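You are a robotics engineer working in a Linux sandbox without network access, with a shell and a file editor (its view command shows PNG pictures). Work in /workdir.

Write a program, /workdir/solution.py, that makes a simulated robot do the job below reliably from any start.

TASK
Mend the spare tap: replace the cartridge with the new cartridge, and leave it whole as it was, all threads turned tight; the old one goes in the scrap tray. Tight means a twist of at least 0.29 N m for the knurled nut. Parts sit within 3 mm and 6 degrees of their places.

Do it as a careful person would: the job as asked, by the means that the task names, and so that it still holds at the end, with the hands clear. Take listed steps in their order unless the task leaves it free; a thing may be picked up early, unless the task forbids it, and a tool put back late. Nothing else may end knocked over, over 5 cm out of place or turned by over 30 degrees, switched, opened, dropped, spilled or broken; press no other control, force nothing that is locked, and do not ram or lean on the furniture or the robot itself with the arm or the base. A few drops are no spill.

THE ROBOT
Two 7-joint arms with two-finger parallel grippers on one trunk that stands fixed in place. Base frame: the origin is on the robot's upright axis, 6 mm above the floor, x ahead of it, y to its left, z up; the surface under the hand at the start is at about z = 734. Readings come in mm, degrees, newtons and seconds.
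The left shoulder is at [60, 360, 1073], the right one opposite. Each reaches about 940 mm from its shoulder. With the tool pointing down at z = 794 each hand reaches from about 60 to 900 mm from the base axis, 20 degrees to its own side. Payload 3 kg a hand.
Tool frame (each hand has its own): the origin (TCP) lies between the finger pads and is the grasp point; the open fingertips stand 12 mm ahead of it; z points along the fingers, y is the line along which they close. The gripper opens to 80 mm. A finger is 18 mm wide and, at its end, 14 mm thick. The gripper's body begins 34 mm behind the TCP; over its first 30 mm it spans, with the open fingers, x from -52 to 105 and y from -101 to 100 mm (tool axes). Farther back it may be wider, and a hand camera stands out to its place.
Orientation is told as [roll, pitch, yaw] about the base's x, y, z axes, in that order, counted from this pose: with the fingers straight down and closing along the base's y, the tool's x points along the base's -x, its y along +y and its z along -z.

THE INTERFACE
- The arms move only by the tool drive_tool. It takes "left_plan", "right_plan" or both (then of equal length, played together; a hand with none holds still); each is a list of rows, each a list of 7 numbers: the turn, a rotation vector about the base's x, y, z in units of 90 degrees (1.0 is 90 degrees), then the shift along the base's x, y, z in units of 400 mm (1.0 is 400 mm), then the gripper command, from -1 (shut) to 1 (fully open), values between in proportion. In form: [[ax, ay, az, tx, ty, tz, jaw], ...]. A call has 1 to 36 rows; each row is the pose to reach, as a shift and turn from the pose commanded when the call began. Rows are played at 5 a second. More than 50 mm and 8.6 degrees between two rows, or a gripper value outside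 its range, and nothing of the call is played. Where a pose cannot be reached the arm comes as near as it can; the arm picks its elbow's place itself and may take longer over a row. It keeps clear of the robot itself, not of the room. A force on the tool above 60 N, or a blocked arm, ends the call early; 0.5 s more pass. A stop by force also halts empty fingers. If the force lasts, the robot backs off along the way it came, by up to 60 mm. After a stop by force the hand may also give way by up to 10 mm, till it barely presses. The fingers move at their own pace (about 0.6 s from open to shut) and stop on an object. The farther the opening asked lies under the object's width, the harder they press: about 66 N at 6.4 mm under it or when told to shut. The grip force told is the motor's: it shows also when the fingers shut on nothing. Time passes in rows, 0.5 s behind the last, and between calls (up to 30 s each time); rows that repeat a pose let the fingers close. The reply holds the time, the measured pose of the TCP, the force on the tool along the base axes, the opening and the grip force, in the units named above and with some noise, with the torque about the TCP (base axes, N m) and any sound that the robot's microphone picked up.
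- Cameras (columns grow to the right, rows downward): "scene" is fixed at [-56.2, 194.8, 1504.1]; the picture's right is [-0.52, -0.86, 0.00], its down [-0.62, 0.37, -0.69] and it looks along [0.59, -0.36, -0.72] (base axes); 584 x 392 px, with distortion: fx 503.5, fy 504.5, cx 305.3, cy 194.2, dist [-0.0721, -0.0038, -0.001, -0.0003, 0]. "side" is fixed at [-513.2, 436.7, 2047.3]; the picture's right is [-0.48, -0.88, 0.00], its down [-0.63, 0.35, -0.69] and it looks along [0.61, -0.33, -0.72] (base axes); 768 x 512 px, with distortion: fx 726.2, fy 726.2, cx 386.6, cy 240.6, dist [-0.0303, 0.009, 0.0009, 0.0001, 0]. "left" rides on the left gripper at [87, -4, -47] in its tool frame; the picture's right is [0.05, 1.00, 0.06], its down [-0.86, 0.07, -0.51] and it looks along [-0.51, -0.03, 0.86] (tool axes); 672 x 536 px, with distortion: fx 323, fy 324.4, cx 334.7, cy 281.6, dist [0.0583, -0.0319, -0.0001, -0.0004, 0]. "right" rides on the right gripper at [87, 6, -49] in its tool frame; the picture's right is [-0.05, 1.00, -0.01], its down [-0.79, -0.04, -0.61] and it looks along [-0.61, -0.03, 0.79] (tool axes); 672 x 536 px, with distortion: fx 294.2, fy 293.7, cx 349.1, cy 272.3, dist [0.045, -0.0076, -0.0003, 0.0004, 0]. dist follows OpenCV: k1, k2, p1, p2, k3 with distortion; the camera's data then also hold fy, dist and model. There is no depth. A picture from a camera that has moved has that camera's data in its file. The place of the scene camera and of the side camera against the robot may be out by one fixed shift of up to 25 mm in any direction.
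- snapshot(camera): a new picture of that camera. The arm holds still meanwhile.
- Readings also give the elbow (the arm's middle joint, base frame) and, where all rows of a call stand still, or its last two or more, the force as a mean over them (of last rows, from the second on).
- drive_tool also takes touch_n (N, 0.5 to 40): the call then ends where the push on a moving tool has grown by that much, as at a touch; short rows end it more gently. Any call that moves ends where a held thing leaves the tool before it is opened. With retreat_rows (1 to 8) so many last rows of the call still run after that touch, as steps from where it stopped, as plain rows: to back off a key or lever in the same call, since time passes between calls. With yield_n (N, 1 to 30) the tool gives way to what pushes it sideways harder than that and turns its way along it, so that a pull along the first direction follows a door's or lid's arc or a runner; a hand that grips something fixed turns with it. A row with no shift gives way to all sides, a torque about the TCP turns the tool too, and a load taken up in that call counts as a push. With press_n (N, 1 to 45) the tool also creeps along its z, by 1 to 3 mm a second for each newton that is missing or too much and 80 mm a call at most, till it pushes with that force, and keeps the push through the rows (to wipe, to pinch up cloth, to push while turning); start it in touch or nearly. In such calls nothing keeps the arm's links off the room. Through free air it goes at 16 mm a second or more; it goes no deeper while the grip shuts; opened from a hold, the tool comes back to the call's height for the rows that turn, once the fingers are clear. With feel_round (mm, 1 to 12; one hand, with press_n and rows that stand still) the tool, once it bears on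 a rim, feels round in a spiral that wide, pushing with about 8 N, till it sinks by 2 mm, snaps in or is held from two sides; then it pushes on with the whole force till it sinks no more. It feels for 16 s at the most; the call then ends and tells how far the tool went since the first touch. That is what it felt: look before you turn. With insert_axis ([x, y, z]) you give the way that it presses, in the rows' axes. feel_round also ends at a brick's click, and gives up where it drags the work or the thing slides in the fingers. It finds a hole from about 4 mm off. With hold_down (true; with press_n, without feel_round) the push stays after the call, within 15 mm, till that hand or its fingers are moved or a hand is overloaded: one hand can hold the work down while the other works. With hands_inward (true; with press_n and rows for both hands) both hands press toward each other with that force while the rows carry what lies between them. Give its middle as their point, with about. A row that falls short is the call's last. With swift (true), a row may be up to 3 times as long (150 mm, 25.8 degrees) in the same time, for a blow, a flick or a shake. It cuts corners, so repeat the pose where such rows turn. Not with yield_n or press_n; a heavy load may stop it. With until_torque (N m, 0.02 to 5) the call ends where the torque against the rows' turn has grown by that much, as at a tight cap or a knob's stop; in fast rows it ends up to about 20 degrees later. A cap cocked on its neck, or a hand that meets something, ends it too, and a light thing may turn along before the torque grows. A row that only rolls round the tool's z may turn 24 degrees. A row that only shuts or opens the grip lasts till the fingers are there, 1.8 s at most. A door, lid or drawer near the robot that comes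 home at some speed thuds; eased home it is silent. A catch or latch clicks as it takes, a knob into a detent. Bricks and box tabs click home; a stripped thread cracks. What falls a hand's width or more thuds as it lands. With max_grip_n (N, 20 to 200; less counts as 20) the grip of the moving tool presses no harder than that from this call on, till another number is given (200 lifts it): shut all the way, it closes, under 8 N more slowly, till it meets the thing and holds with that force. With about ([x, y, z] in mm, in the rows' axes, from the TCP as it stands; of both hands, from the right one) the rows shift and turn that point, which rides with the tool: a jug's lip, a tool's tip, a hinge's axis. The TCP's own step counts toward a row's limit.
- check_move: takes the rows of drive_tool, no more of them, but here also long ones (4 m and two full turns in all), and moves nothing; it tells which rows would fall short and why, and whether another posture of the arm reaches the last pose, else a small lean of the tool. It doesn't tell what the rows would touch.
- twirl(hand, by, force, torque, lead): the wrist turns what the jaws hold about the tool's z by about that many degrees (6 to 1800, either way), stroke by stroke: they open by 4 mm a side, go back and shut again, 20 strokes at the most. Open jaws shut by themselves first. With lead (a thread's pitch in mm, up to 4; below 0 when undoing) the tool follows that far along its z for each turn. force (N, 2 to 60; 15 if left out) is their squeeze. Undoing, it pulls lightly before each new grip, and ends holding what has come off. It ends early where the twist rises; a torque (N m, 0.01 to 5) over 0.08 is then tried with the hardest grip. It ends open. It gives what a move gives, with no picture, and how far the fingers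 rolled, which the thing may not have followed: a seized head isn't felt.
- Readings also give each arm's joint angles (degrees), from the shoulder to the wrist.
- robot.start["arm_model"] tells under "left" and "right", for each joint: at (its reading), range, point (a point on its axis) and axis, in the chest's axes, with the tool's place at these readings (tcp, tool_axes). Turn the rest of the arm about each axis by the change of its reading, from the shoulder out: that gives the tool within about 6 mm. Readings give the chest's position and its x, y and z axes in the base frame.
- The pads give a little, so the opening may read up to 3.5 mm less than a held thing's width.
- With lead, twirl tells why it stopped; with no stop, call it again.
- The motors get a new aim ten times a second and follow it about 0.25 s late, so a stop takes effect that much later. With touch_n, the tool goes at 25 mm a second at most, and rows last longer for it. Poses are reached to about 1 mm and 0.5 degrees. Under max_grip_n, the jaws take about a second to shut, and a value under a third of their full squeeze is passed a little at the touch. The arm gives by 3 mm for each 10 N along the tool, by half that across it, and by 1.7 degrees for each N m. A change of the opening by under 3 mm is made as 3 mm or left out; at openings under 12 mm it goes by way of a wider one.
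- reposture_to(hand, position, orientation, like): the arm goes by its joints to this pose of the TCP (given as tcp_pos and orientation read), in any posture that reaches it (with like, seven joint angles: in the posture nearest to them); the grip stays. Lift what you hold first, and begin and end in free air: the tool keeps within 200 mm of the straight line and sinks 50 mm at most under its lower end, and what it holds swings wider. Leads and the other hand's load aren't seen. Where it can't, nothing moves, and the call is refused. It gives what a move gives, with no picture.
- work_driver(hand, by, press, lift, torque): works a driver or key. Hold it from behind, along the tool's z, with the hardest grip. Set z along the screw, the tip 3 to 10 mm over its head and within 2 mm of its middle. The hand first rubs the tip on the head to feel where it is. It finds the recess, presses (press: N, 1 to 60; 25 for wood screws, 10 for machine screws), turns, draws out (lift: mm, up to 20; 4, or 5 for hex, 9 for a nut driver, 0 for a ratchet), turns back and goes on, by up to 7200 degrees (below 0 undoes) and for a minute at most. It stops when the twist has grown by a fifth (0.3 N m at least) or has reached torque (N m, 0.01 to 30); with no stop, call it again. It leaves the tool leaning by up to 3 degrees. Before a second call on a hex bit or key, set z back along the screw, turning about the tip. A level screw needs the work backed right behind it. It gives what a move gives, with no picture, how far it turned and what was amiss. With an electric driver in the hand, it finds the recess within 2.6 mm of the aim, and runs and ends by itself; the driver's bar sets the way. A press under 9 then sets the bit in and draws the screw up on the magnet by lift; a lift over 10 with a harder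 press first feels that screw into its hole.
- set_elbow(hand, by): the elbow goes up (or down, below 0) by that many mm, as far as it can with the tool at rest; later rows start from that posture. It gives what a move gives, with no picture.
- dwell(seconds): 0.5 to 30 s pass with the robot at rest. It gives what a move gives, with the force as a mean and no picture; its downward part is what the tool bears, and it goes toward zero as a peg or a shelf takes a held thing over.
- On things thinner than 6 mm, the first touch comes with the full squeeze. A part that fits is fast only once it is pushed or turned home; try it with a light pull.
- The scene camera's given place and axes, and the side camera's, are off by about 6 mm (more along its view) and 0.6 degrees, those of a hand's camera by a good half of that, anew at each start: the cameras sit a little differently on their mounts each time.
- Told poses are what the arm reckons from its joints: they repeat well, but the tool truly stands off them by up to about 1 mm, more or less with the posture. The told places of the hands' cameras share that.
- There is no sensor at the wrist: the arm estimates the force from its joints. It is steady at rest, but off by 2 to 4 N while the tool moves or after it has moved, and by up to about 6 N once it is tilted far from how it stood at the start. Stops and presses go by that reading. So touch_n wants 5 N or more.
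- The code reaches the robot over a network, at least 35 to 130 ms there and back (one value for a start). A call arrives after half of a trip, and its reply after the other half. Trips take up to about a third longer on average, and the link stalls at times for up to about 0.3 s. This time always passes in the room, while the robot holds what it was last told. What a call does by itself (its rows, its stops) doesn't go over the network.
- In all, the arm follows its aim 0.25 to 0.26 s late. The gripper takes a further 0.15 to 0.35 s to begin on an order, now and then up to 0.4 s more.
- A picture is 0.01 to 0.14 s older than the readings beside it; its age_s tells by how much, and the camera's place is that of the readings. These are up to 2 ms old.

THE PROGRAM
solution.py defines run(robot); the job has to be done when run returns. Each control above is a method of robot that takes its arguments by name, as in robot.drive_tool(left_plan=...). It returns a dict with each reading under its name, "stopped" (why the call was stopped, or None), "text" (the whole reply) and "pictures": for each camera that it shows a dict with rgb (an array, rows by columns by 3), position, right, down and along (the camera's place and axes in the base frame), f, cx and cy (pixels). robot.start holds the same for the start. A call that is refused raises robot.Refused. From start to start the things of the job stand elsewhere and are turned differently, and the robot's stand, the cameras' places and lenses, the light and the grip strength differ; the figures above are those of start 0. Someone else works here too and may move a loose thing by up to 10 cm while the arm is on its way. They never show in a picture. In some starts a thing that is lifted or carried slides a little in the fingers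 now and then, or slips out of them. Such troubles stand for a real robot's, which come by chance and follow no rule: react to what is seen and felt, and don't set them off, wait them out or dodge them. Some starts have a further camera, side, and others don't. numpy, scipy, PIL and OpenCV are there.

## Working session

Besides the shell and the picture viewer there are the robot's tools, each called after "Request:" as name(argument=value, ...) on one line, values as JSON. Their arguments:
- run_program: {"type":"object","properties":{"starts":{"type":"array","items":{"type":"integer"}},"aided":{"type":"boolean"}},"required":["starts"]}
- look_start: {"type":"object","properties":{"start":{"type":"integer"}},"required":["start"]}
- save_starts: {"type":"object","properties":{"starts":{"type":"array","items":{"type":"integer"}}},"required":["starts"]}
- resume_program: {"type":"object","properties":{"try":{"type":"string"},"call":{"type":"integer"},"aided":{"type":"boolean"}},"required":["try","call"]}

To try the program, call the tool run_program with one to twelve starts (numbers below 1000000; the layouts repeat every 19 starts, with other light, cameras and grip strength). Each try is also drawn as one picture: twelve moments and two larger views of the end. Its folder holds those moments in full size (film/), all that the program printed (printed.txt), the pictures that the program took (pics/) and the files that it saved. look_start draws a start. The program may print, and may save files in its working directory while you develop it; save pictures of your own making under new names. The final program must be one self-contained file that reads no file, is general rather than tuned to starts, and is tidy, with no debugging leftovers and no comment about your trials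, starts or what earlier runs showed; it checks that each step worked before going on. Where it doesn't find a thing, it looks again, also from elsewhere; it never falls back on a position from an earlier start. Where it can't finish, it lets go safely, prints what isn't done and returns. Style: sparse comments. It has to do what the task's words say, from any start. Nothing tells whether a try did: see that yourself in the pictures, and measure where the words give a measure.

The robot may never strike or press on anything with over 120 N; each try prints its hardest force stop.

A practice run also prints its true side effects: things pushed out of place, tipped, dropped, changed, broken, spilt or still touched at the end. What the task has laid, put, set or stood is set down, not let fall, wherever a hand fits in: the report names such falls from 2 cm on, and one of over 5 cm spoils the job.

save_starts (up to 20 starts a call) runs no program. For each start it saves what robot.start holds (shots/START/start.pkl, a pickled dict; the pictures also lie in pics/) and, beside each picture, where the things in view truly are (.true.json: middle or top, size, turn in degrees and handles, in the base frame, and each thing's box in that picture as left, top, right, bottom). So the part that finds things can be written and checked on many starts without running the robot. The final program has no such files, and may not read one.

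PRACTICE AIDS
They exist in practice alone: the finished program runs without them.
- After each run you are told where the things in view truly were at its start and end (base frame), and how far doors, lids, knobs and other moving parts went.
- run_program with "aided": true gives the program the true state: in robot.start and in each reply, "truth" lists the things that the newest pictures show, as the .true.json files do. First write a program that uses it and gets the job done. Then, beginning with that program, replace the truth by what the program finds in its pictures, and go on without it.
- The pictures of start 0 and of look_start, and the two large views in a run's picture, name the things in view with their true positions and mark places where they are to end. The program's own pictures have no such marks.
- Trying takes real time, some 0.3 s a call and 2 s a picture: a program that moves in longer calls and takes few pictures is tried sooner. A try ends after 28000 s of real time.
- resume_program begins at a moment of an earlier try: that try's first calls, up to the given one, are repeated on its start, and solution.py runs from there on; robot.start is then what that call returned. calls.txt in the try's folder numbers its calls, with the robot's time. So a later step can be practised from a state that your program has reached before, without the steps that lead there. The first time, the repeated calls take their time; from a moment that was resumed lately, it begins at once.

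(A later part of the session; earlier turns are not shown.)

View /workdir/my/scenes0.png

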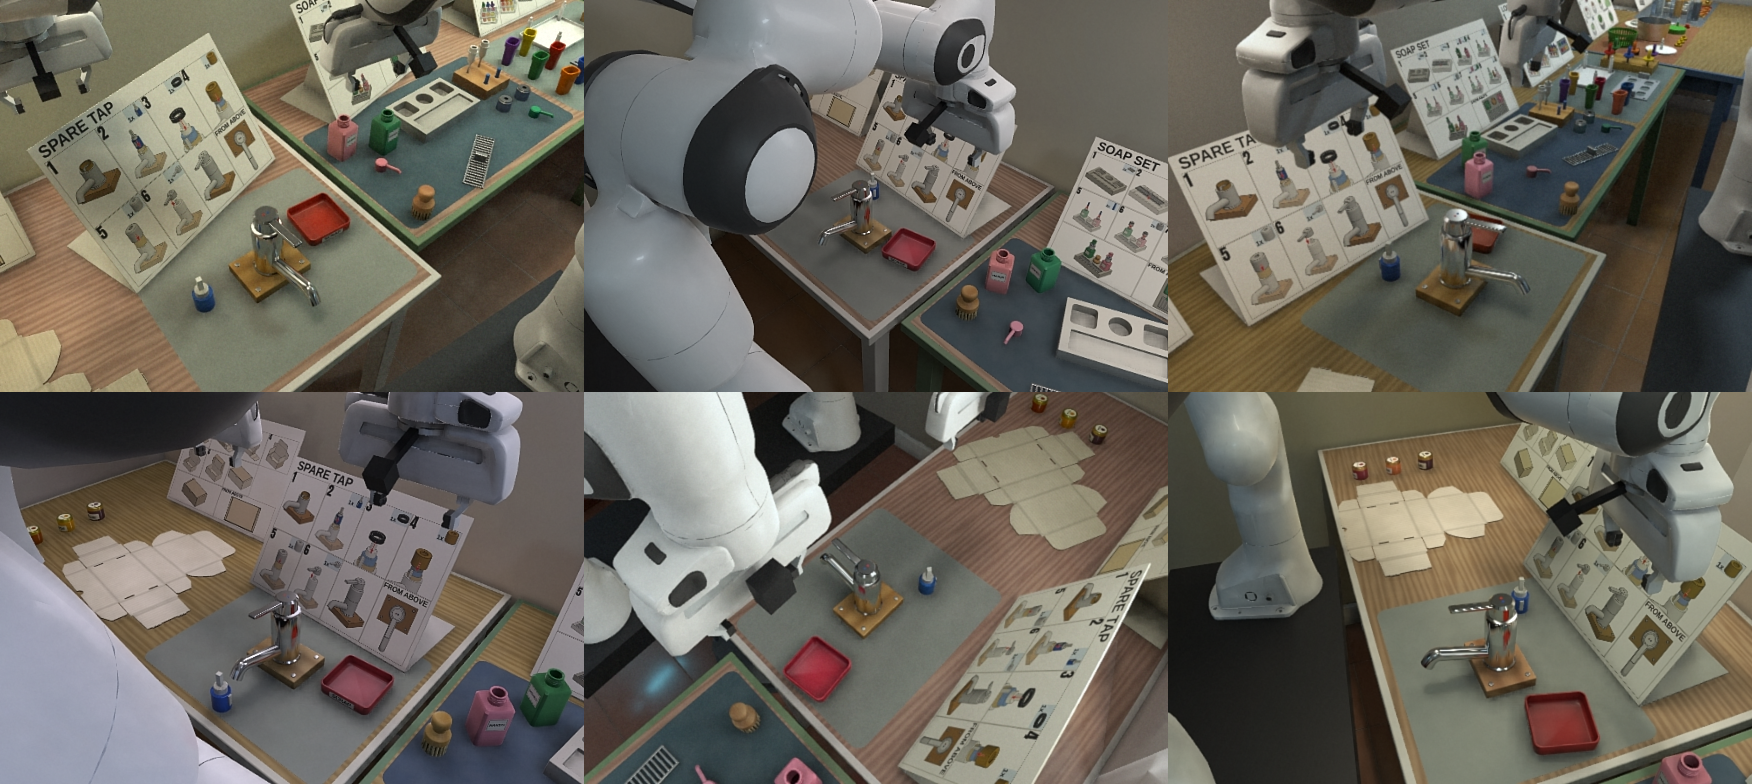

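View /workdir/my/scenes1.png

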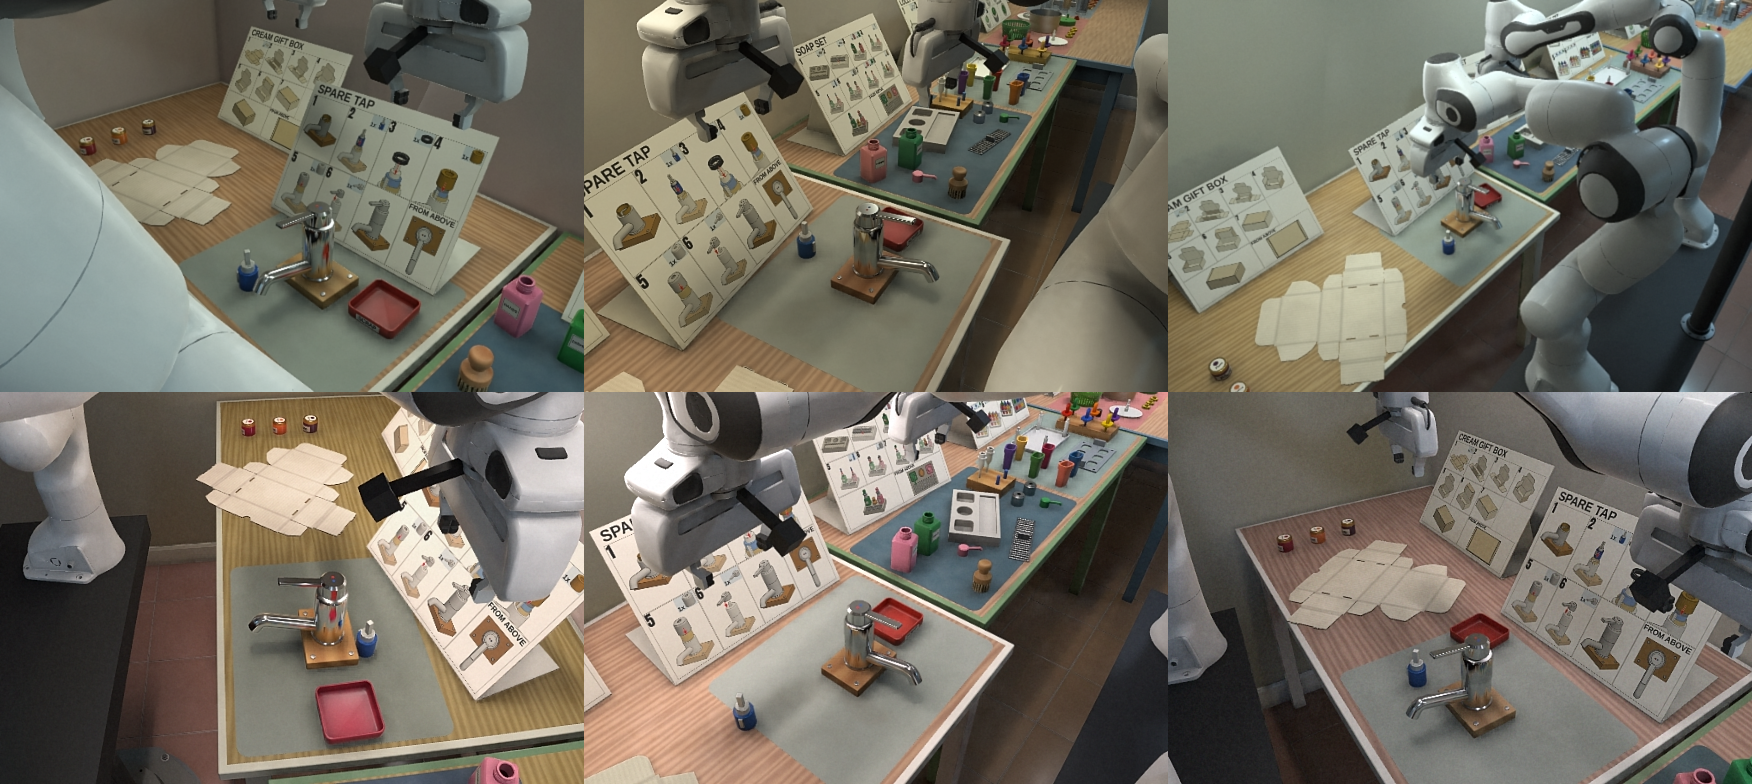

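View /workdir/my/scenes2.png

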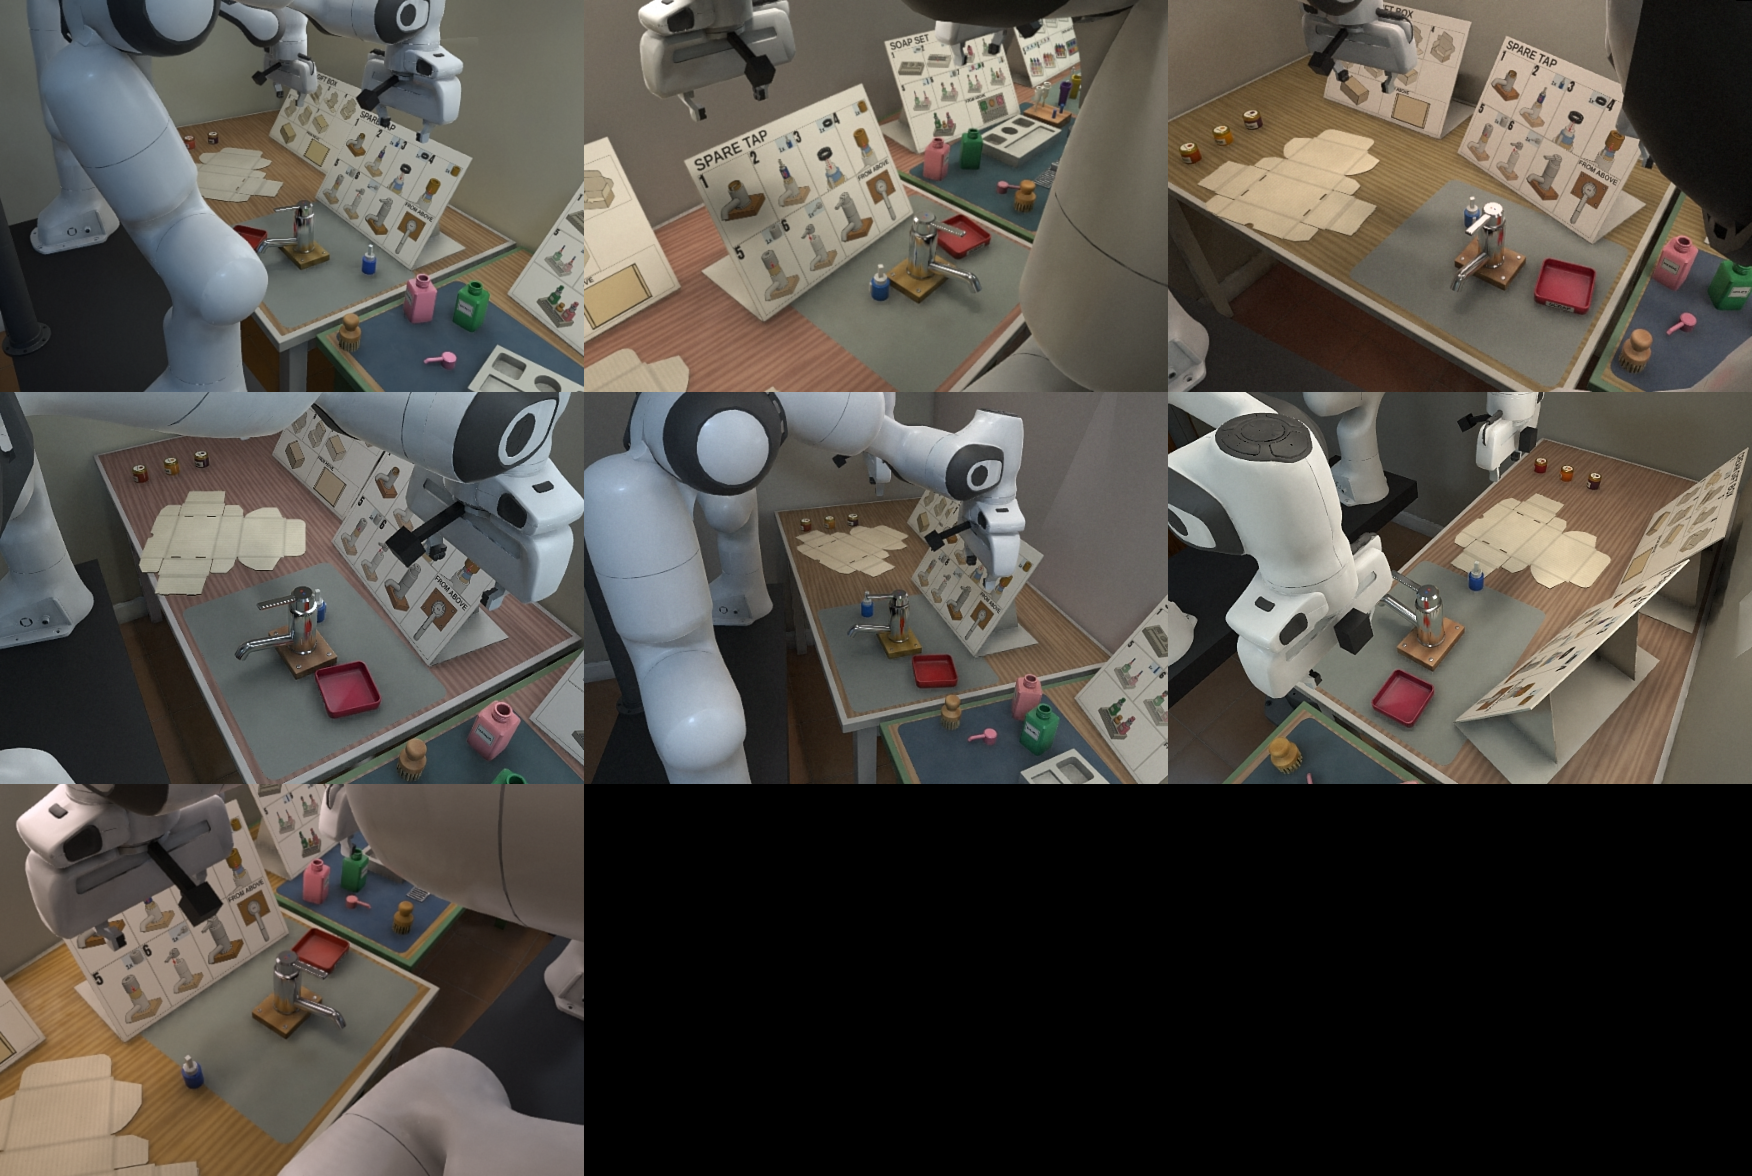

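```bash
mkdir -p /workdir/dev && cd /workdir && cat > dev/base.py <<'EOF'
import numpy as np, cv2, pickle
from scipy.spatial.transform import Rotation as Rot

R0 = np.diag([-1.0, 1.0, -1.0])

def rot(yaw, pitch=0.0, roll=0.0):
    return Rot.from_euler('xyz', [roll, pitch, yaw], degrees=True)

class Arm:
    def __init__(s, robot, hand):
        s.r, s.h, s.last = robot, hand, robot.start
        s.jaw = s.opening if s.last[hand + '_grasp_force'] < 5 else 0.0
    @property
    def pos(s): return np.array(s.last[s.h + '_tcp_pos'], float)
    @property
    def rot(s): return Rot.from_euler('xyz', s.last[s.h + '_orientation'], degrees=True)
    @property
    def yaw(s): return s.last[s.h + '_orientation'][2]
    @property
    def opening(s): return s.last[s.h + '_opening']
    @property
    def force(s): return np.array(s.last[s.h + '_wrist_force'], float)
    def log(s, tag):
        l, h = s.last, s.h
        extra = [x for x in l['text'].split('\n') if not x.startswith(('time', 'left_', 'right_', 'chest'))]
        print(f"[{tag}] t={l['time']} p={l[h+'_tcp_pos']} o={l[h+'_orientation']} F={l[h+'_wrist_force']} T={l[h+'_ft_torque']} w={l[h+'_opening']} g={l[h+'_grasp_force']} j7={l[h+'_joint angles'][6]} stop={l['stopped']} {extra}")
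    def drive(s, rows, tag='', **kw):
        s.last = s.r.drive_tool(**{s.h + '_plan': [[float(v) for v in r] for r in rows]}, **kw)
        s.log(tag)
        return s.last
    def call(s, name, **kw):
        s.last = getattr(s.r, name)(**kw)
        s.log(name)
        return s.last
    def rel(s, d=(0, 0, 0), rv=(0, 0, 0), jaw=None, step=40.0, astep=8.0, hold=0, tag='rel', **kw):
        if jaw is not None: s.jaw = jaw
        d, rv = np.array(d, float), np.array(rv, float)
        n = max(1, int(np.ceil(max(np.linalg.norm(d) / step, np.linalg.norm(rv) / astep))))
        k = int(np.ceil(n / (36 - hold)))
        m = int(np.ceil(n / k))
        for c in range(k):
            fr = [(i + 1) / m / k for i in range(m)] + ([1 / k] * hold if c == k - 1 else [])
            s.drive([[*(rv * f / 90), *(d * f / 400), s.jaw / 40 - 1] for f in fr], tag, **kw)
            if s.last['stopped']: break
        return s.last
    def go(s, p, R=None, tag='go', **kw):
        rv = np.zeros(3) if R is None else (R * s.rot.inv()).as_rotvec(degrees=True)
        return s.rel(np.array(p, float) - s.pos, rv, tag=tag, **kw)
    def grip(s, w, hold=3, **kw):
        return s.rel(jaw=w, hold=hold, tag='grip', **kw)
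    def snap(s, name, cam=None):
        cam = cam or s.h
        r = s.r.snapshot(camera=cam)
        p = dict(r['pictures'][cam])
        p['truth'] = r.get('truth'); p['tcp'] = s.pos; p['ori'] = s.last[s.h + '_orientation']; p['opening'] = s.opening
        pickle.dump(p, open(name + '.pkl', 'wb'))
        return p

NAMES = ('cartridge', 'dome', 'handle', 'nut', 'ring', 'seal', 'washer', 'scrap', 'tap')
def things(tr):
    if isinstance(tr, dict): tr = tr.get('things', tr)
    return {t['name']: t for t in tr if any(n in t['name'] for n in NAMES)}
def show(tr):
    for n, t in things(tr).items():
        if 'leaflet' not in n and 'scrap' not in n: print('    T', {k: v for k, v in t.items() if k != 'box'})
EOF
cat > dev/e1.py <<'EOF'
def run(robot):
    print(type(robot.start['truth']), [m for m in dir(robot) if not m.startswith('_')])
    T = things(robot.start['truth']); show(robot.start['truth'])
    a = Arm(robot, 'left')
    tap = np.array(T['cover dome']['centre']); nc = np.array(T['new cartridge']['centre'])
    lf = np.array(T['spare tap leaflet']['centre'])
    a.go([450, 100, 1080], rot(0))
    print(a.last.keys(), list(a.last['pictures']))
    n = np.array([np.cos(np.radians(25)), np.sin(np.radians(25)), 0]); t = np.array([-n[1], n[0], 0])
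    for i, k in enumerate((110, 0, -110)):
        a.go(lf - n * 90 + t * k + [0, 0, 150], rot(25, -10), hold=2); a.snap(f'leaf{i}')
    a.go([tap[0], tap[1], 1000], rot(0), hold=2); show(a.snap('tap0')['truth'])
    a.go([tap[0], tap[1], 925], rot(0), hold=2); a.snap('tap1')
    a.go([tap[0], tap[1], 925], rot(-80), hold=2); a.snap('tap2')
    a.go([nc[0], nc[1], 925], rot(-80), hold=2); a.snap('nc0')
    a.go([nc[0], nc[1], 840], rot(-80), hold=2); a.snap('nc1')
    a.go([nc[0], nc[1], 880], rot(-80), hold=2)
    a.go([nc[0], nc[1], 880], rot(0), hold=2); a.snap('nc2')
    a.go([nc[0], nc[1] + 20, 840], rot(0), hold=2); a.snap('nc3')
EOF
cat dev/base.py dev/e1.py > solution.py
```

```text
(no output)
```

Request:
run_program(starts=[0], aided=true)

```text
start 0: the program ran to its end; ended at 24 s after 22 calls; force stops 0; side effects: none; picture: runs/002_start0/film.png
truly, at the start (base frame, mm): new cartridge middle [444.0, 90.0, 773.0], turned 89.0 degrees; cover dome middle [448.0, -40.0, 838.0], turned -83.0 degrees; mixer handle middle [415.0, -44.0, 879.0], turned -83.0 degrees; scrap top [496.0, -176.0, 738.0], turned -88.0 degrees; spare tap leaflet middle [698.0, 37.0, 867.0], turned -65.0 degrees; palm brush middle [410.0, -367.0, 769.0], turned -88.0 degrees; scrap tray middle [496.0, -176.0, 746.0], turned -88.0 degrees; pink soap bottle middle [646.0, -334.0, 783.0], turned -78.0 degrees; pink pump head middle [542.0, -385.0, 745.0], turned -64.0 degrees; green soap bottle middle [613.0, -425.0, 783.0], turned -81.0 degrees; cream gift box right lid wing middle [494.0, 356.0, 736.0], turned to 0.0 degrees (shut 90.0, open 0.0); cream gift box right back ear middle [410.0, 334.0, 736.0], turned to 0.0 degrees (shut 90.0, open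 0.0); drip grid middle [461.0, -584.0, 746.0], turned -55.0 degrees
truly, at the end (base frame, mm): new cartridge middle [444.0, 90.0, 773.0], turned 89.0 degrees; cover dome middle [448.0, -40.0, 838.0], turned -83.0 degrees; mixer handle middle [415.0, -44.0, 879.0], turned -83.0 degrees; scrap top [496.0, -176.0, 738.0], turned -88.0 degrees; cream gift box right inner wall middle [335.0, 253.0, 736.0], turned to 0.0 degrees (shut 90.0, open 0.0); cream gift box right wall top middle [331.0, 284.0, 736.0], turned to 0.0 degrees (shut 90.0, open 0.0); cream gift box right back ear middle [410.0, 334.0, 736.0], turned to 0.0 degrees (shut 90.0, open 0.0); spare tap leaflet middle [698.0, 37.0, 867.0], turned -65.0 degrees; cream gift box right outer wall middle [327.0, 317.0, 736.0], turned to -0.0 degrees (shut 90.0, open 0.0); cream gift box right lid wing middle [494.0, 356.0, 736.0], turned to 0.0 degrees (shut 90.0, open 0.0); scrap tray middle [496.0, -176.0, 746.0], turned -88.0 degrees; palm brush middle [410.0, -367.0, 769.0], turned -88.0 degrees; pink soap bottle middle [646.0, -334.0, 783.0], turned -78.0 degrees; pink pump head middle [542.0, -385.0, 745.0], turned -64.0 degrees; green soap bottle middle [613.0, -425.0, 783.0], turned -81.0 degrees; cream gift box back wall middle [398.0, 449.0, 736.0], turned to -0.0 degrees (shut 90.0, open 0.0)
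truly, parts that move: cream gift box right lid wing turns from 90 (shut) to 0 (open) degrees: 0 at the start, 0 to 0 on the way, 0 at the end; cream gift box right back ear turns from 90 (shut) to 0 (open) degrees: 0 at the start, 0 to 0 on the way, 0 at the end; cream gift box right inner wall turns from 90 (shut) to 0 (open) degrees: 0 at the start, 0 to 0 on the way, 0 at the end; cream gift box right wall top turns from 90 (shut) to 0 (open) degrees: 0 at the start, 0 to 0 on the way, 0 at the end; cream gift box right outer wall turns from 90 (shut) to 0 (open) degrees: -0 at the start, -0 to -0 on the way, -0 at the end; cream gift box back wall turns from 90 (shut) to 0 (open) degrees: -0 at the start, -0 to -0 on the way, -0 at the end
0.0 g=0.0 j7=61.7 stop=None ["left joints allow a turn about the tool's z of: [270.0, -50.0]"]
[go] t=5.4 p=[616.8, -1.5, 1017.2] o=[0.0, -10.1, 24.9] F=[-3.0, 0.1, 0.2] T=[0.01, -0.18, -0.15] w=80.0 g=0.0 j7=69.7 stop=None ["left joints allow a turn about the tool's z of: [300.0, -50.0]"]
[go] t=7.2 p=[663.3, -100.8, 1017.3] o=[0.2, -9.9, 25.0] F=[-3.5, -1.2, -0.5] T=[0.12, -0.28, 0.0] w=80.0 g=0.2 j7=72.5 stop=None ["left joints allow a turn about the tool's z of: [290.0, -50.0]"]
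[go] t=9.5 p=[447.4, -39.2, 999.3] o=[0.2, -0.3, 0.3] F=[-1.4, -0.7, -0.4] T=[0.14, -0.13, 0.16] w=80.0 g=0.0 j7=49.0 stop=None ["left joints allow a turn about the tool's z of: [260.0, -70.0]"]
    T {'name': 'new cartridge', 'centre': [444.0, 90.0, 773.0], 'size': [34.0, 37.0, 77.0], 'yaw': 89.0, 'tilt': 0, 'foot_top_z': [734.0, 811.0]}
    T {'name': 'cover dome', 'centre': [448.0, -40.0, 838.0], 'size': [53.0, 53.0, 48.0], 'yaw': -83.0, 'tilt': 0, 'foot_top_z': [814.0, 862.0]}
    T {'name': 'mixer handle', 'centre': [415.0, -44.0, 879.0], 'size': [41.0, 107.0, 33.0], 'yaw': -83.0, 'tilt': 0, 'foot_top_z': [863.0, 896.0]}
[go] t=11.1 p=[447.9, -40.3, 926.0] o=[-0.2, 0.1, -0.3] F=[-3.1, -1.1, -0.5] T=[0.11, -0.28, 0.01] w=80.0 g=0.0 j7=51.4 stop=None ["left joints allow a turn about the tool's z of: [290.0, -70.0]"]
[go] t=14.2 p=[448.2, -40.3, 924.6] o=[-0.1, 0.1, -79.6] F=[-2.9, -3.9, 0.2] T=[0.57, -0.28, 0.17] w=80.0 g=0.1 j7=-24.8 stop=None ["left joints allow a turn about the tool's z of: [210.0, -150.0]"]
[go] t=16.2 p=[444.3, 90.6, 925.2] o=[-0.1, 0.0, -80.1] F=[-2.8, -1.3, 0.3] T=[0.33, -0.51, 0.01] w=80.0 g=0.0 j7=-44.9 stop=None ["left joints allow a turn about the tool's z of: [160.0, -160.0]"]
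[go] t=17.9 p=[443.6, 89.7, 839.2] o=[-0.1, 0.0, -80.1] F=[-3.6, -2.3, -0.7] T=[0.33, -0.52, 0.04] w=80.0 g=0.2 j7=-33.6 stop=None ["left joints allow a turn about the tool's z of: [210.0, -160.0]"]
[go] t=19.5 p=[443.7, 90.0, 880.7] o=[-0.1, 0.0, -80.1] F=[-5.1, -1.5, -0.2] T=[0.25, -0.51, 0.19] w=80.0 g=0.0 j7=-39.4 stop=None ["left joints allow a turn about the tool's z of: [200.0, -160.0]"]
[go] t=22.7 p=[444.5, 90.4, 879.5] o=[0.2, 0.1, 0.0] F=[-3.1, -2.2, 0.8] T=[0.24, -0.36, 0.14] w=80.0 g=0.1 j7=39.3 stop=None ["left joints allow a turn about the tool's z of: [280.0, -80.0]"]
[go] t=24.3 p=[443.4, 109.4, 840.2] o=[0.2, 0.1, 0.0] F=[-3.2, -1.0, 0.1] T=[0.33, -0.32, 0.1] w=80.0 g=0.0 j7=40.9 stop=None ["left joints allow a turn about the tool's z of: [280.0, -80.0]"]
```

```bash
cd /workdir/runs/002_start0; ls . pics film; head -c 2500 printed.txt; cat calls.txt | head -30
```

```text
.:
calls.txt
film
film.png
leaf0.pkl
leaf1.pkl
leaf2.pkl
nc0.pkl
nc1.pkl
nc2.pkl
nc3.pkl
pics
printed.txt
solution.py
tap0.pkl
tap1.pkl
tap2.pkl

film:
00_0s.png
01_0s.png
02_5s.png
03_5s.png
04_11s.png
05_11s.png
06_16s.png
07_16s.png
08_23s.png
09_23s.png
10_24s.png
11_24s.png

pics:
000_left.json
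000_left.png
000_right.json
000_right.png
000_scene.json
000_scene.png
000_side.json
000_side.png
003_left.json
003_left.png
006_left.json
006_left.png
008_left.json
008_left.png
010_left.json
010_left.png
013_left.json
013_left.png
015_left.json
015_left.png
018_left.json
018_left.png
020_left.json
020_left.png
024_left.json
024_left.png
026_left.json
026_left.png
<class 'list'> ['Refused', 'start']
    T {'name': 'new cartridge', 'centre': [444.0, 90.0, 773.0], 'size': [34.0, 37.0, 77.0], 'yaw': 89.0, 'tilt': 0, 'foot_top_z': [734.0, 811.0]}
    T {'name': 'cover dome', 'centre': [448.0, -40.0, 838.0], 'size': [53.0, 53.0, 48.0], 'yaw': -83.0, 'tilt': 0, 'foot_top_z': [814.0, 862.0]}
    T {'name': 'mixer handle', 'centre': [415.0, -44.0, 879.0], 'size': [41.0, 107.0, 33.0], 'yaw': -83.0, 'tilt': 0, 'foot_top_z': [863.0, 896.0]}
[go] t=1.8 p=[449.7, 100.0, 1080.0] o=[0.1, -0.2, 0.0] F=[-3.0, -0.4, -0.1] T=[0.22, -0.24, -0.1] w=80.0 g=0.0 j7=30.8 stop=None ["left joints allow a turn about the tool's z of: [240.0, -90.0]"]
dict_keys(['stopped', 'text', 'time', 'left_tcp_pos', 'left_orientation', 'left_wrist_force', 'left_ft_torque', 'left_opening', 'left_grasp_force', 'left_joint angles', 'left_elbow', 'right_tcp_pos', 'right_orientation', 'right_wrist_force', 'right_ft_torque', 'right_opening', 'right_grasp_force', 'right_joint angles', 'right_elbow', "left joints allow a turn about the tool's z of", 'chest position', 'chest axes', 'truth', 'pictures']) []
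[go] t=3.6 p=[569.7, 99.0, 1016.5] o=[-0.2, -9.7, 24.9] F=[-2.9, -1.7, -1.0] T=[0.34, -0.27, 0.05] w=80.0 g=0.0 j7=61.7 stop=None ["left joints allow a turn about the tool's z of: [270.0, -50.0]"]
[go] t=5.4 p=[616.8, -1.5, 1017.2] o=[0.0, -10.1, 24.9] F=[-3.0, 0.1, 0.2] T=[0.01, -0.18, -0.15] w=80.0 g=0.0 j7=69.7 stop=None ["left joints allow a turn about the tool's z of: [300.0, -50.0]"]
[go] t=7.2 p=[663.3, -100.8, 1017.3] o=[0.2, -9.9, 25.0] F=[-3.5, -1.2, -0.5] T=[0.12, -0.28, 0.0] w=80.0 g=0.2 j7=72.5 stop=None ["left joints allow a turn about the tool's z of: [290.0, -50.0]"]
[go] t=9.5 p=[447.4, -39.2, 999.3] o=[0.2, -0.3, 0.3] F=[-1.4, -0.7, -0.4] T=[0.14, -0.13, 0.16] w=80.0 g=0.0 j7=49.0 stop=None ["left joints allow a turn about the tool's z of: [260.0, -70.0]"]
    T {'name': 'new cartridge', 'centre': [444.0, 90.0, 773.0], 'size': [34.0, 37.0, 77.0], 'yaw': 89.0, 'tilt': 0, 'foot_top_z': [734.0, 811.0]}
    T {'name': 'cover dome', 'centre': [448.0, -40.0, 838.0], 'size': [53.0, 53.0, 48.0], 'yaw': -83.0, 'tilt': 0, 'foot_top_z': [814.0, 862.0]}
    T {'name': 'mixer handle', 'centre': [415.0, -44.0, 879.0], 'size': [41.0, 107.0, 33.0], 'yaw': -83.0, 'tilt': 0, 'foot_top_z': [863.0, 896.0]}
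[go] t=11.1 p=[447.9, -40.3, 926.0] o=[-0.2, 0.1, -0.3] F=[-3.1, -1.1, -0.5] T=[0.11, -0.28, 0.01] w=80.0 g=0.0 j7=51.4 stop=None ["left joints allow a turn about1 1.8 s drive_tool
2 3.6 s drive_tool
3 3.8 s snapshot
4 5.4 s drive_tool
5 5.5 s snapshot
6 7.2 s drive_tool
7 7.3 s snapshot
8 9.5 s drive_tool
9 9.6 s snapshot
10 11.1 s drive_tool
11 11.2 s snapshot
12 14.2 s drive_tool
13 14.3 s snapshot
14 16.2 s drive_tool
15 16.3 s snapshot
16 17.9 s drive_tool
17 18.1 s snapshot
18 19.5 s drive_tool
19 22.7 s drive_tool
20 22.8 s snapshot
21 24.3 s drive_tool
22 24.4 s snapshot
```

```bash
cd /workdir; cat > dev/mont.py <<'EOF'
#!/usr/bin/env python3
"""mont.py out cols scale [crop l,t,r,b | -] [rot] files..."""
import sys, pickle, numpy as np, cv2
out, cols, sc, crop = sys.argv[1], int(sys.argv[2]), float(sys.argv[3]), sys.argv[4]
fs = sys.argv[5:]
flip = fs[0] == 'rot'
if flip: fs = fs[1:]
ims = []
for f in fs:
    im = pickle.load(open(f, 'rb'))['rgb'][..., ::-1] if f.endswith('pkl') else cv2.imread(f)
    if crop != '-':
        l, t, r, b = map(int, crop.split(',')); im = im[t:b, l:r]
    if flip: im = im[::-1, ::-1]
    im = cv2.resize(np.ascontiguousarray(im), None, fx=sc, fy=sc, interpolation=cv2.INTER_CUBIC if sc > 1 else cv2.INTER_AREA)
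    cv2.putText(im, '/'.join(f.split('/')[-2:])[:-4][-24:], (3, 12), 0, 0.4, (0, 255, 255), 1)
    ims.append(im)
h = max(i.shape[0] for i in ims); w = max(i.shape[1] for i in ims)
W = np.zeros((h * ((len(ims) + cols - 1) // cols), w * cols, 3), np.uint8)
for i, im in enumerate(ims): W[i // cols * h:i // cols * h + im.shape[0], i % cols * w:i % cols * w + im.shape[1]] = im
cv2.imwrite(out, W)
EOF
chmod +x dev/mont.py; R=runs/002_start0; dev/mont.py my/a.png 2 1.3 - rot $R/leaf0.pkl $R/leaf2.pkl;  dev/mont.py my/b.png 3 1 60,0,620,480 rot $R/tap[012].pkl $R/nc[123].pkl
```

```text
(no output)
```

View /workdir/my/a.png

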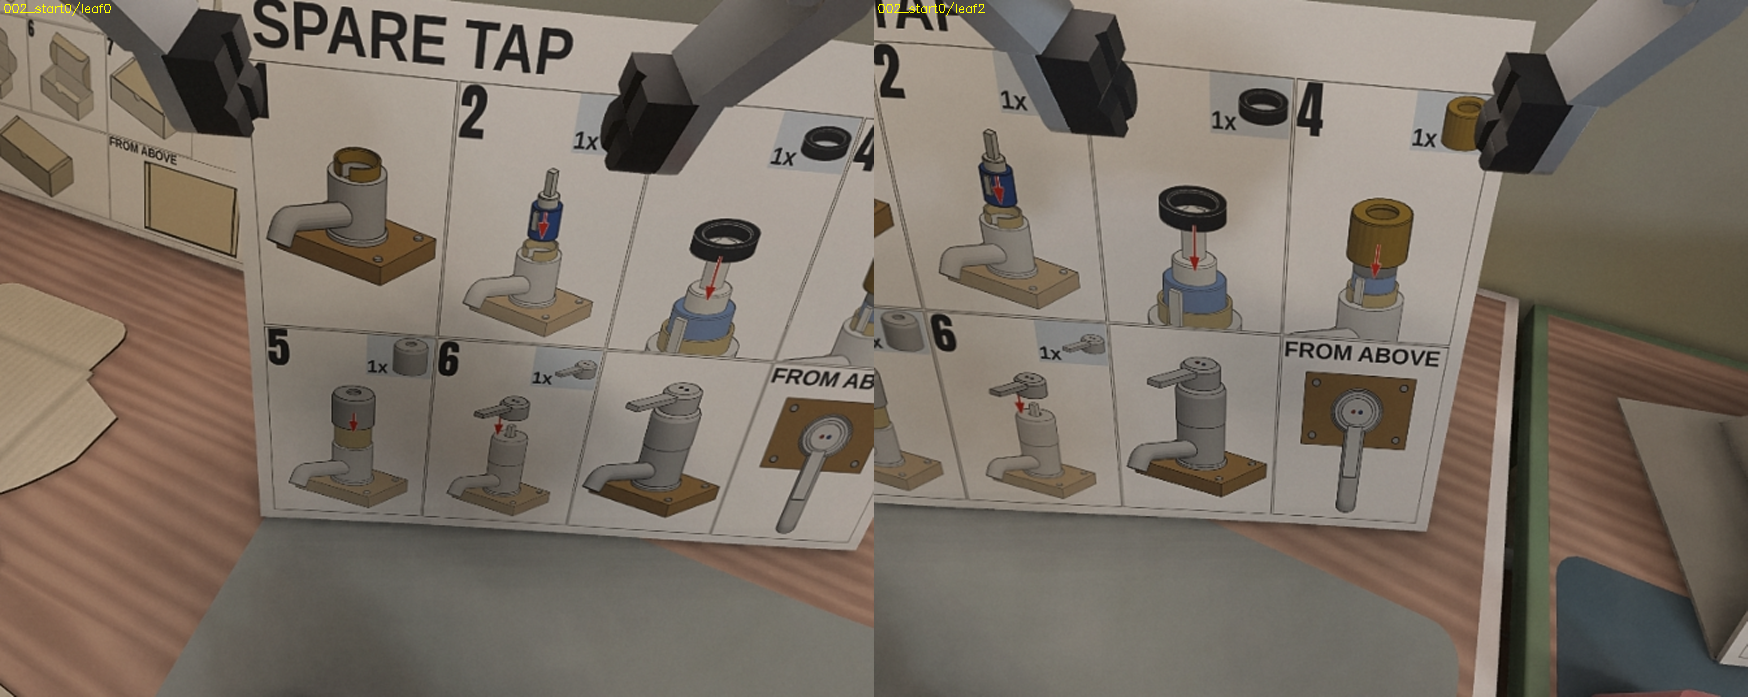

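View /workdir/my/b.png

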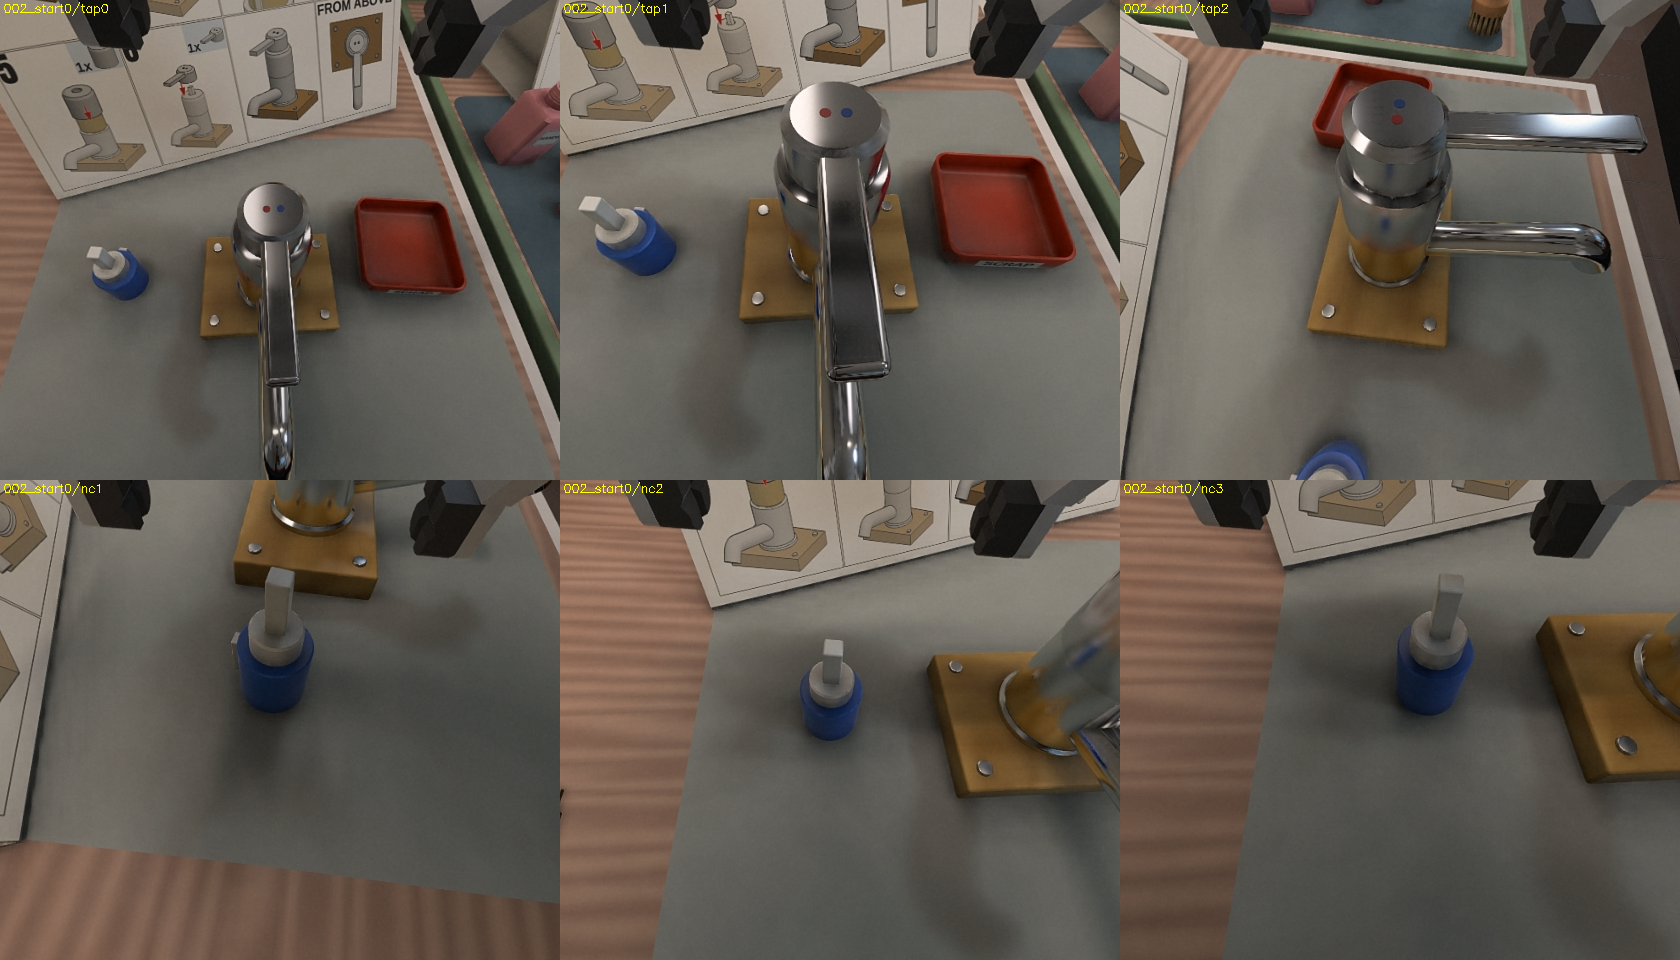

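```bash
cd /workdir; sed -i "s/if not x.startswith(('time', 'left_', 'right_', 'chest'))/if not x.startswith(('time', 'left_', 'right_', 'chest', 'left joints', 'right joints'))/" dev/base.py
cat > dev/e2.py <<'EOF'
def run(robot):
    T = things(robot.start['truth'])
    a = Arm(robot, 'left')
    x, y, _ = T['cover dome']['centre']; yaw = T['cover dome']['yaw'] + 90
    a.go([x, y, 1000], rot(yaw))
    a.go([x, y, 925], rot(yaw), hold=2)
    a.go([x, y, 882], rot(yaw), hold=2, jaw=60); a.snap('h0')
    a.grip(0); a.snap('h1')
    for i in range(6): a.rel([0, 0, 4], hold=2)
    a.rel([0, 0, 30], hold=2); show(a.snap('h2')['truth'])
    a.go([380, 160, 940], rot(yaw)); a.go([380, 160, 770], rot(yaw))
    a.rel([0, 0, -25], step=3, touch_n=6); show(a.snap('h3')['truth'])
    a.grip(60); a.rel([0, 0, 60]); show(a.snap('h4')['truth'])
    a.go([380, 160, 940], rot(yaw), jaw=80); a.go([x, y, 940], rot(yaw)); a.go([x, y, 900], rot(yaw), hold=2); show(a.snap('d0')['truth'])
    a.go([x, y, 855], rot(yaw), hold=2, touch_n=8); a.snap('d1')
    a.grip(0)
    for i in range(6): a.rel([0, 0, 4], hold=2)
    a.rel([0, 0, 60], hold=2); show(a.snap('d2')['truth'])
EOF
cat dev/base.py dev/e2.py > solution.py
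```

```text
(no output)
```

Request:
run_program(starts=[0], aided=true)

```text
start 0: the program ran to its end; ended at 46 s after 36 calls; force stops 0; side effects: mx dome is still touched; picture: runs/003_start0/film.png
truly, at the start (base frame, mm): new cartridge middle [444.0, 90.0, 773.0], turned 89.0 degrees; cover dome middle [448.0, -40.0, 838.0], turned -83.0 degrees; mixer handle middle [415.0, -44.0, 879.0], turned -83.0 degrees; scrap top [496.0, -176.0, 738.0], turned -88.0 degrees; spare tap leaflet middle [698.0, 37.0, 867.0], turned -65.0 degrees; palm brush middle [410.0, -367.0, 769.0], turned -88.0 degrees; scrap tray middle [496.0, -176.0, 746.0], turned -88.0 degrees; pink soap bottle middle [646.0, -334.0, 783.0], turned -78.0 degrees; pink pump head middle [542.0, -385.0, 745.0], turned -64.0 degrees; green soap bottle middle [613.0, -425.0, 783.0], turned -81.0 degrees; cream gift box right lid wing middle [494.0, 356.0, 736.0], turned to 0.0 degrees (shut 90.0, open 0.0); cream gift box right back ear middle [410.0, 334.0, 736.0], turned to 0.0 degrees (shut 90.0, open 0.0); drip grid middle [461.0, -584.0, 746.0], turned -55.0 degrees
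truly, at the end (base frame, mm): new cartridge middle [444.0, 90.0, 773.0], turned 89.0 degrees; thrust ring middle [448.0, -40.0, 844.0], turned -83.0 degrees; knurled nut middle [448.0, -40.0, 836.0], turned 89.0 degrees; cover dome middle [448.0, -40.0, 922.0], turned -83.0 degrees; mixer handle middle [347.0, 156.0, 751.0], turned -83.0 degrees; cartridge middle [446.0, -41.0, 840.0], turned -83.0 degrees; scrap top [496.0, -176.0, 738.0], turned -88.0 degrees; scrap tray middle [496.0, -176.0, 746.0], turned -88.0 degrees; spare tap leaflet middle [698.0, 37.0, 867.0], turned -65.0 degrees; palm brush middle [410.0, -367.0, 769.0], turned -88.0 degrees; pink soap bottle middle [646.0, -334.0, 783.0], turned -78.0 degrees; pink pump head middle [542.0, -385.0, 745.0], turned -64.0 degrees; green soap bottle middle [613.0, -425.0, 783.0], turned -81.0 degrees; cream gift box right inner wall middle [335.0, 253.0, 736.0], turned to 0.0 degrees (shut 90.0, open 0.0); cream gift box right wall top middle [331.0, 284.0, 736.0], turned to 0.0 degrees (shut 90.0, open 0.0); cream gift box right back ear middle [410.0, 334.0, 736.0], turned to 0.0 degrees (shut 90.0, open 0.0)
truly, parts that move: cream gift box right lid wing turns from 90 (shut) to 0 (open) degrees: 0 at the start, 0 to 0 on the way, 0 at the end; cream gift box right back ear turns from 90 (shut) to 0 (open) degrees: 0 at the start, 0 to 0 on the way, 0 at the end; cream gift box right inner wall turns from 90 (shut) to 0 (open) degrees: 0 at the start, 0 to 0 on the way, 0 at the end; cream gift box right wall top turns from 90 (shut) to 0 (open) degrees: 0 at the start, 0 to 0 on the way, 0 at the end; cream gift box right outer wall turns from 90 (shut) to 0 (open) degrees: -0 at the start, -0 to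 -0 on the way, -0 at the end; cream gift box back wall turns from 90 (shut) to 0 (open) degrees: -0 at the start, -0 to -0 on the way, -0 at the end; cream gift box front wall turns from 90 (shut) to 0 (open) degrees: 0 at the start, 0 to 0 on the way, 0 at the end; cream gift box lid turns from 90 (shut) to 0 (open) degrees: -0 at the start, -0 to -0 on the way, -0 at the end
ome', 'centre': [448.0, -40.0, 838.0], 'size': [53.0, 53.0, 48.0], 'yaw': -83.0, 'tilt': 0, 'foot_top_z': [814.0, 862.0]}
    T {'name': 'mixer handle', 'centre': [347.0, 156.0, 751.0], 'size': [41.0, 107.0, 33.0], 'yaw': -83.0, 'tilt': 0, 'foot_top_z': [735.0, 767.0]}
    T {'name': 'cartridge', 'centre': [446.0, -41.0, 840.0], 'size': [34.0, 37.0, 77.0], 'yaw': -83.0, 'tilt': 0, 'foot_top_z': [802.0, 879.0]}
[go] t=34.4 p=[448.1, -39.8, 855.1] o=[-0.3, -0.1, 6.9] F=[-3.0, -1.2, -1.0] T=[0.35, -0.27, 0.11] w=80.0 g=0.1 j7=61.5 stop=None []
[grip] t=36.6 p=[448.1, -40.1, 855.3] o=[-0.1, 0.1, 7.1] F=[-3.4, -0.1, 0.1] T=[0.25, -0.33, 0.0] w=52.0 g=65.5 j7=61.6 stop=None []
[rel] t=37.9 p=[448.1, -40.1, 855.3] o=[-0.1, 0.1, 7.1] F=[-0.8, -2.9, -8.9] T=[0.2, -0.39, 0.0] w=52.0 g=66.1 j7=61.6 stop=None []
[rel] t=39.1 p=[448.1, -40.0, 855.3] o=[-0.1, 0.1, 7.1] F=[1.8, -5.6, -18.2] T=[0.12, -0.47, -0.01] w=52.0 g=66.1 j7=61.6 stop=None []
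[rel] t=40.4 p=[448.0, -40.1, 867.2] o=[-0.1, 0.1, 7.2] F=[-3.6, -1.7, 1.0] T=[0.39, -0.46, 0.26] w=52.0 g=66.4 j7=61.0 stop=None ['heard: pop']
[rel] t=41.6 p=[448.0, -39.9, 871.1] o=[-0.1, 0.1, 7.2] F=[-2.4, -1.0, -2.7] T=[0.26, -0.2, 0.08] w=52.0 g=66.4 j7=60.8 stop=None []
[rel] t=42.8 p=[448.4, -39.6, 875.0] o=[-0.1, 0.1, 7.2] F=[-3.2, -1.8, -1.9] T=[0.18, -0.23, 0.05] w=52.0 g=65.9 j7=60.6 stop=None []
[rel] t=44.0 p=[448.4, -39.8, 879.2] o=[-0.1, 0.1, 7.2] F=[-2.5, -2.6, -0.2] T=[0.29, -0.25, 0.17] w=52.0 g=66.5 j7=60.3 stop=None []
[rel] t=45.4 p=[448.5, -39.9, 939.4] o=[-0.1, 0.1, 7.2] F=[-3.4, -0.4, 0.2] T=[0.04, -0.44, -0.01] w=52.0 g=66.0 j7=57.4 stop=None []
    T {'name': 'new cartridge', 'centre': [444.0, 90.0, 773.0], 'size': [34.0, 37.0, 77.0], 'yaw': 89.0, 'tilt': 0, 'foot_top_z': [734.0, 811.0]}
    T {'name': 'thrust ring', 'centre': [448.0, -40.0, 844.0], 'size': [34.0, 34.0, 9.0], 'yaw': -83.0, 'tilt': 0, 'foot_top_z': [840.0, 849.0]}
    T {'name': 'knurled nut', 'centre': [448.0, -40.0, 836.0], 'size': [46.0, 46.0, 36.0], 'yaw': 89.0, 'tilt': 0, 'foot_top_z': [818.0, 854.0]}
    T {'name': 'cover dome', 'centre': [448.0, -40.0, 922.0], 'size': [53.0, 53.0, 48.0], 'yaw': -83.0, 'tilt': 0, 'foot_top_z': [898.0, 946.0]}
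    T {'name': 'mixer handle', 'centre': [347.0, 156.0, 751.0], 'size': [41.0, 107.0, 33.0], 'yaw': -83.0, 'tilt': 0, 'foot_top_z': [735.0, 767.0]}
    T {'name': 'cartridge', 'centre': [446.0, -41.0, 840.0], 'size': [34.0, 37.0, 77.0], 'yaw': -83.0, 'tilt': 0, 'foot_top_z': [802.0, 879.0]}
```

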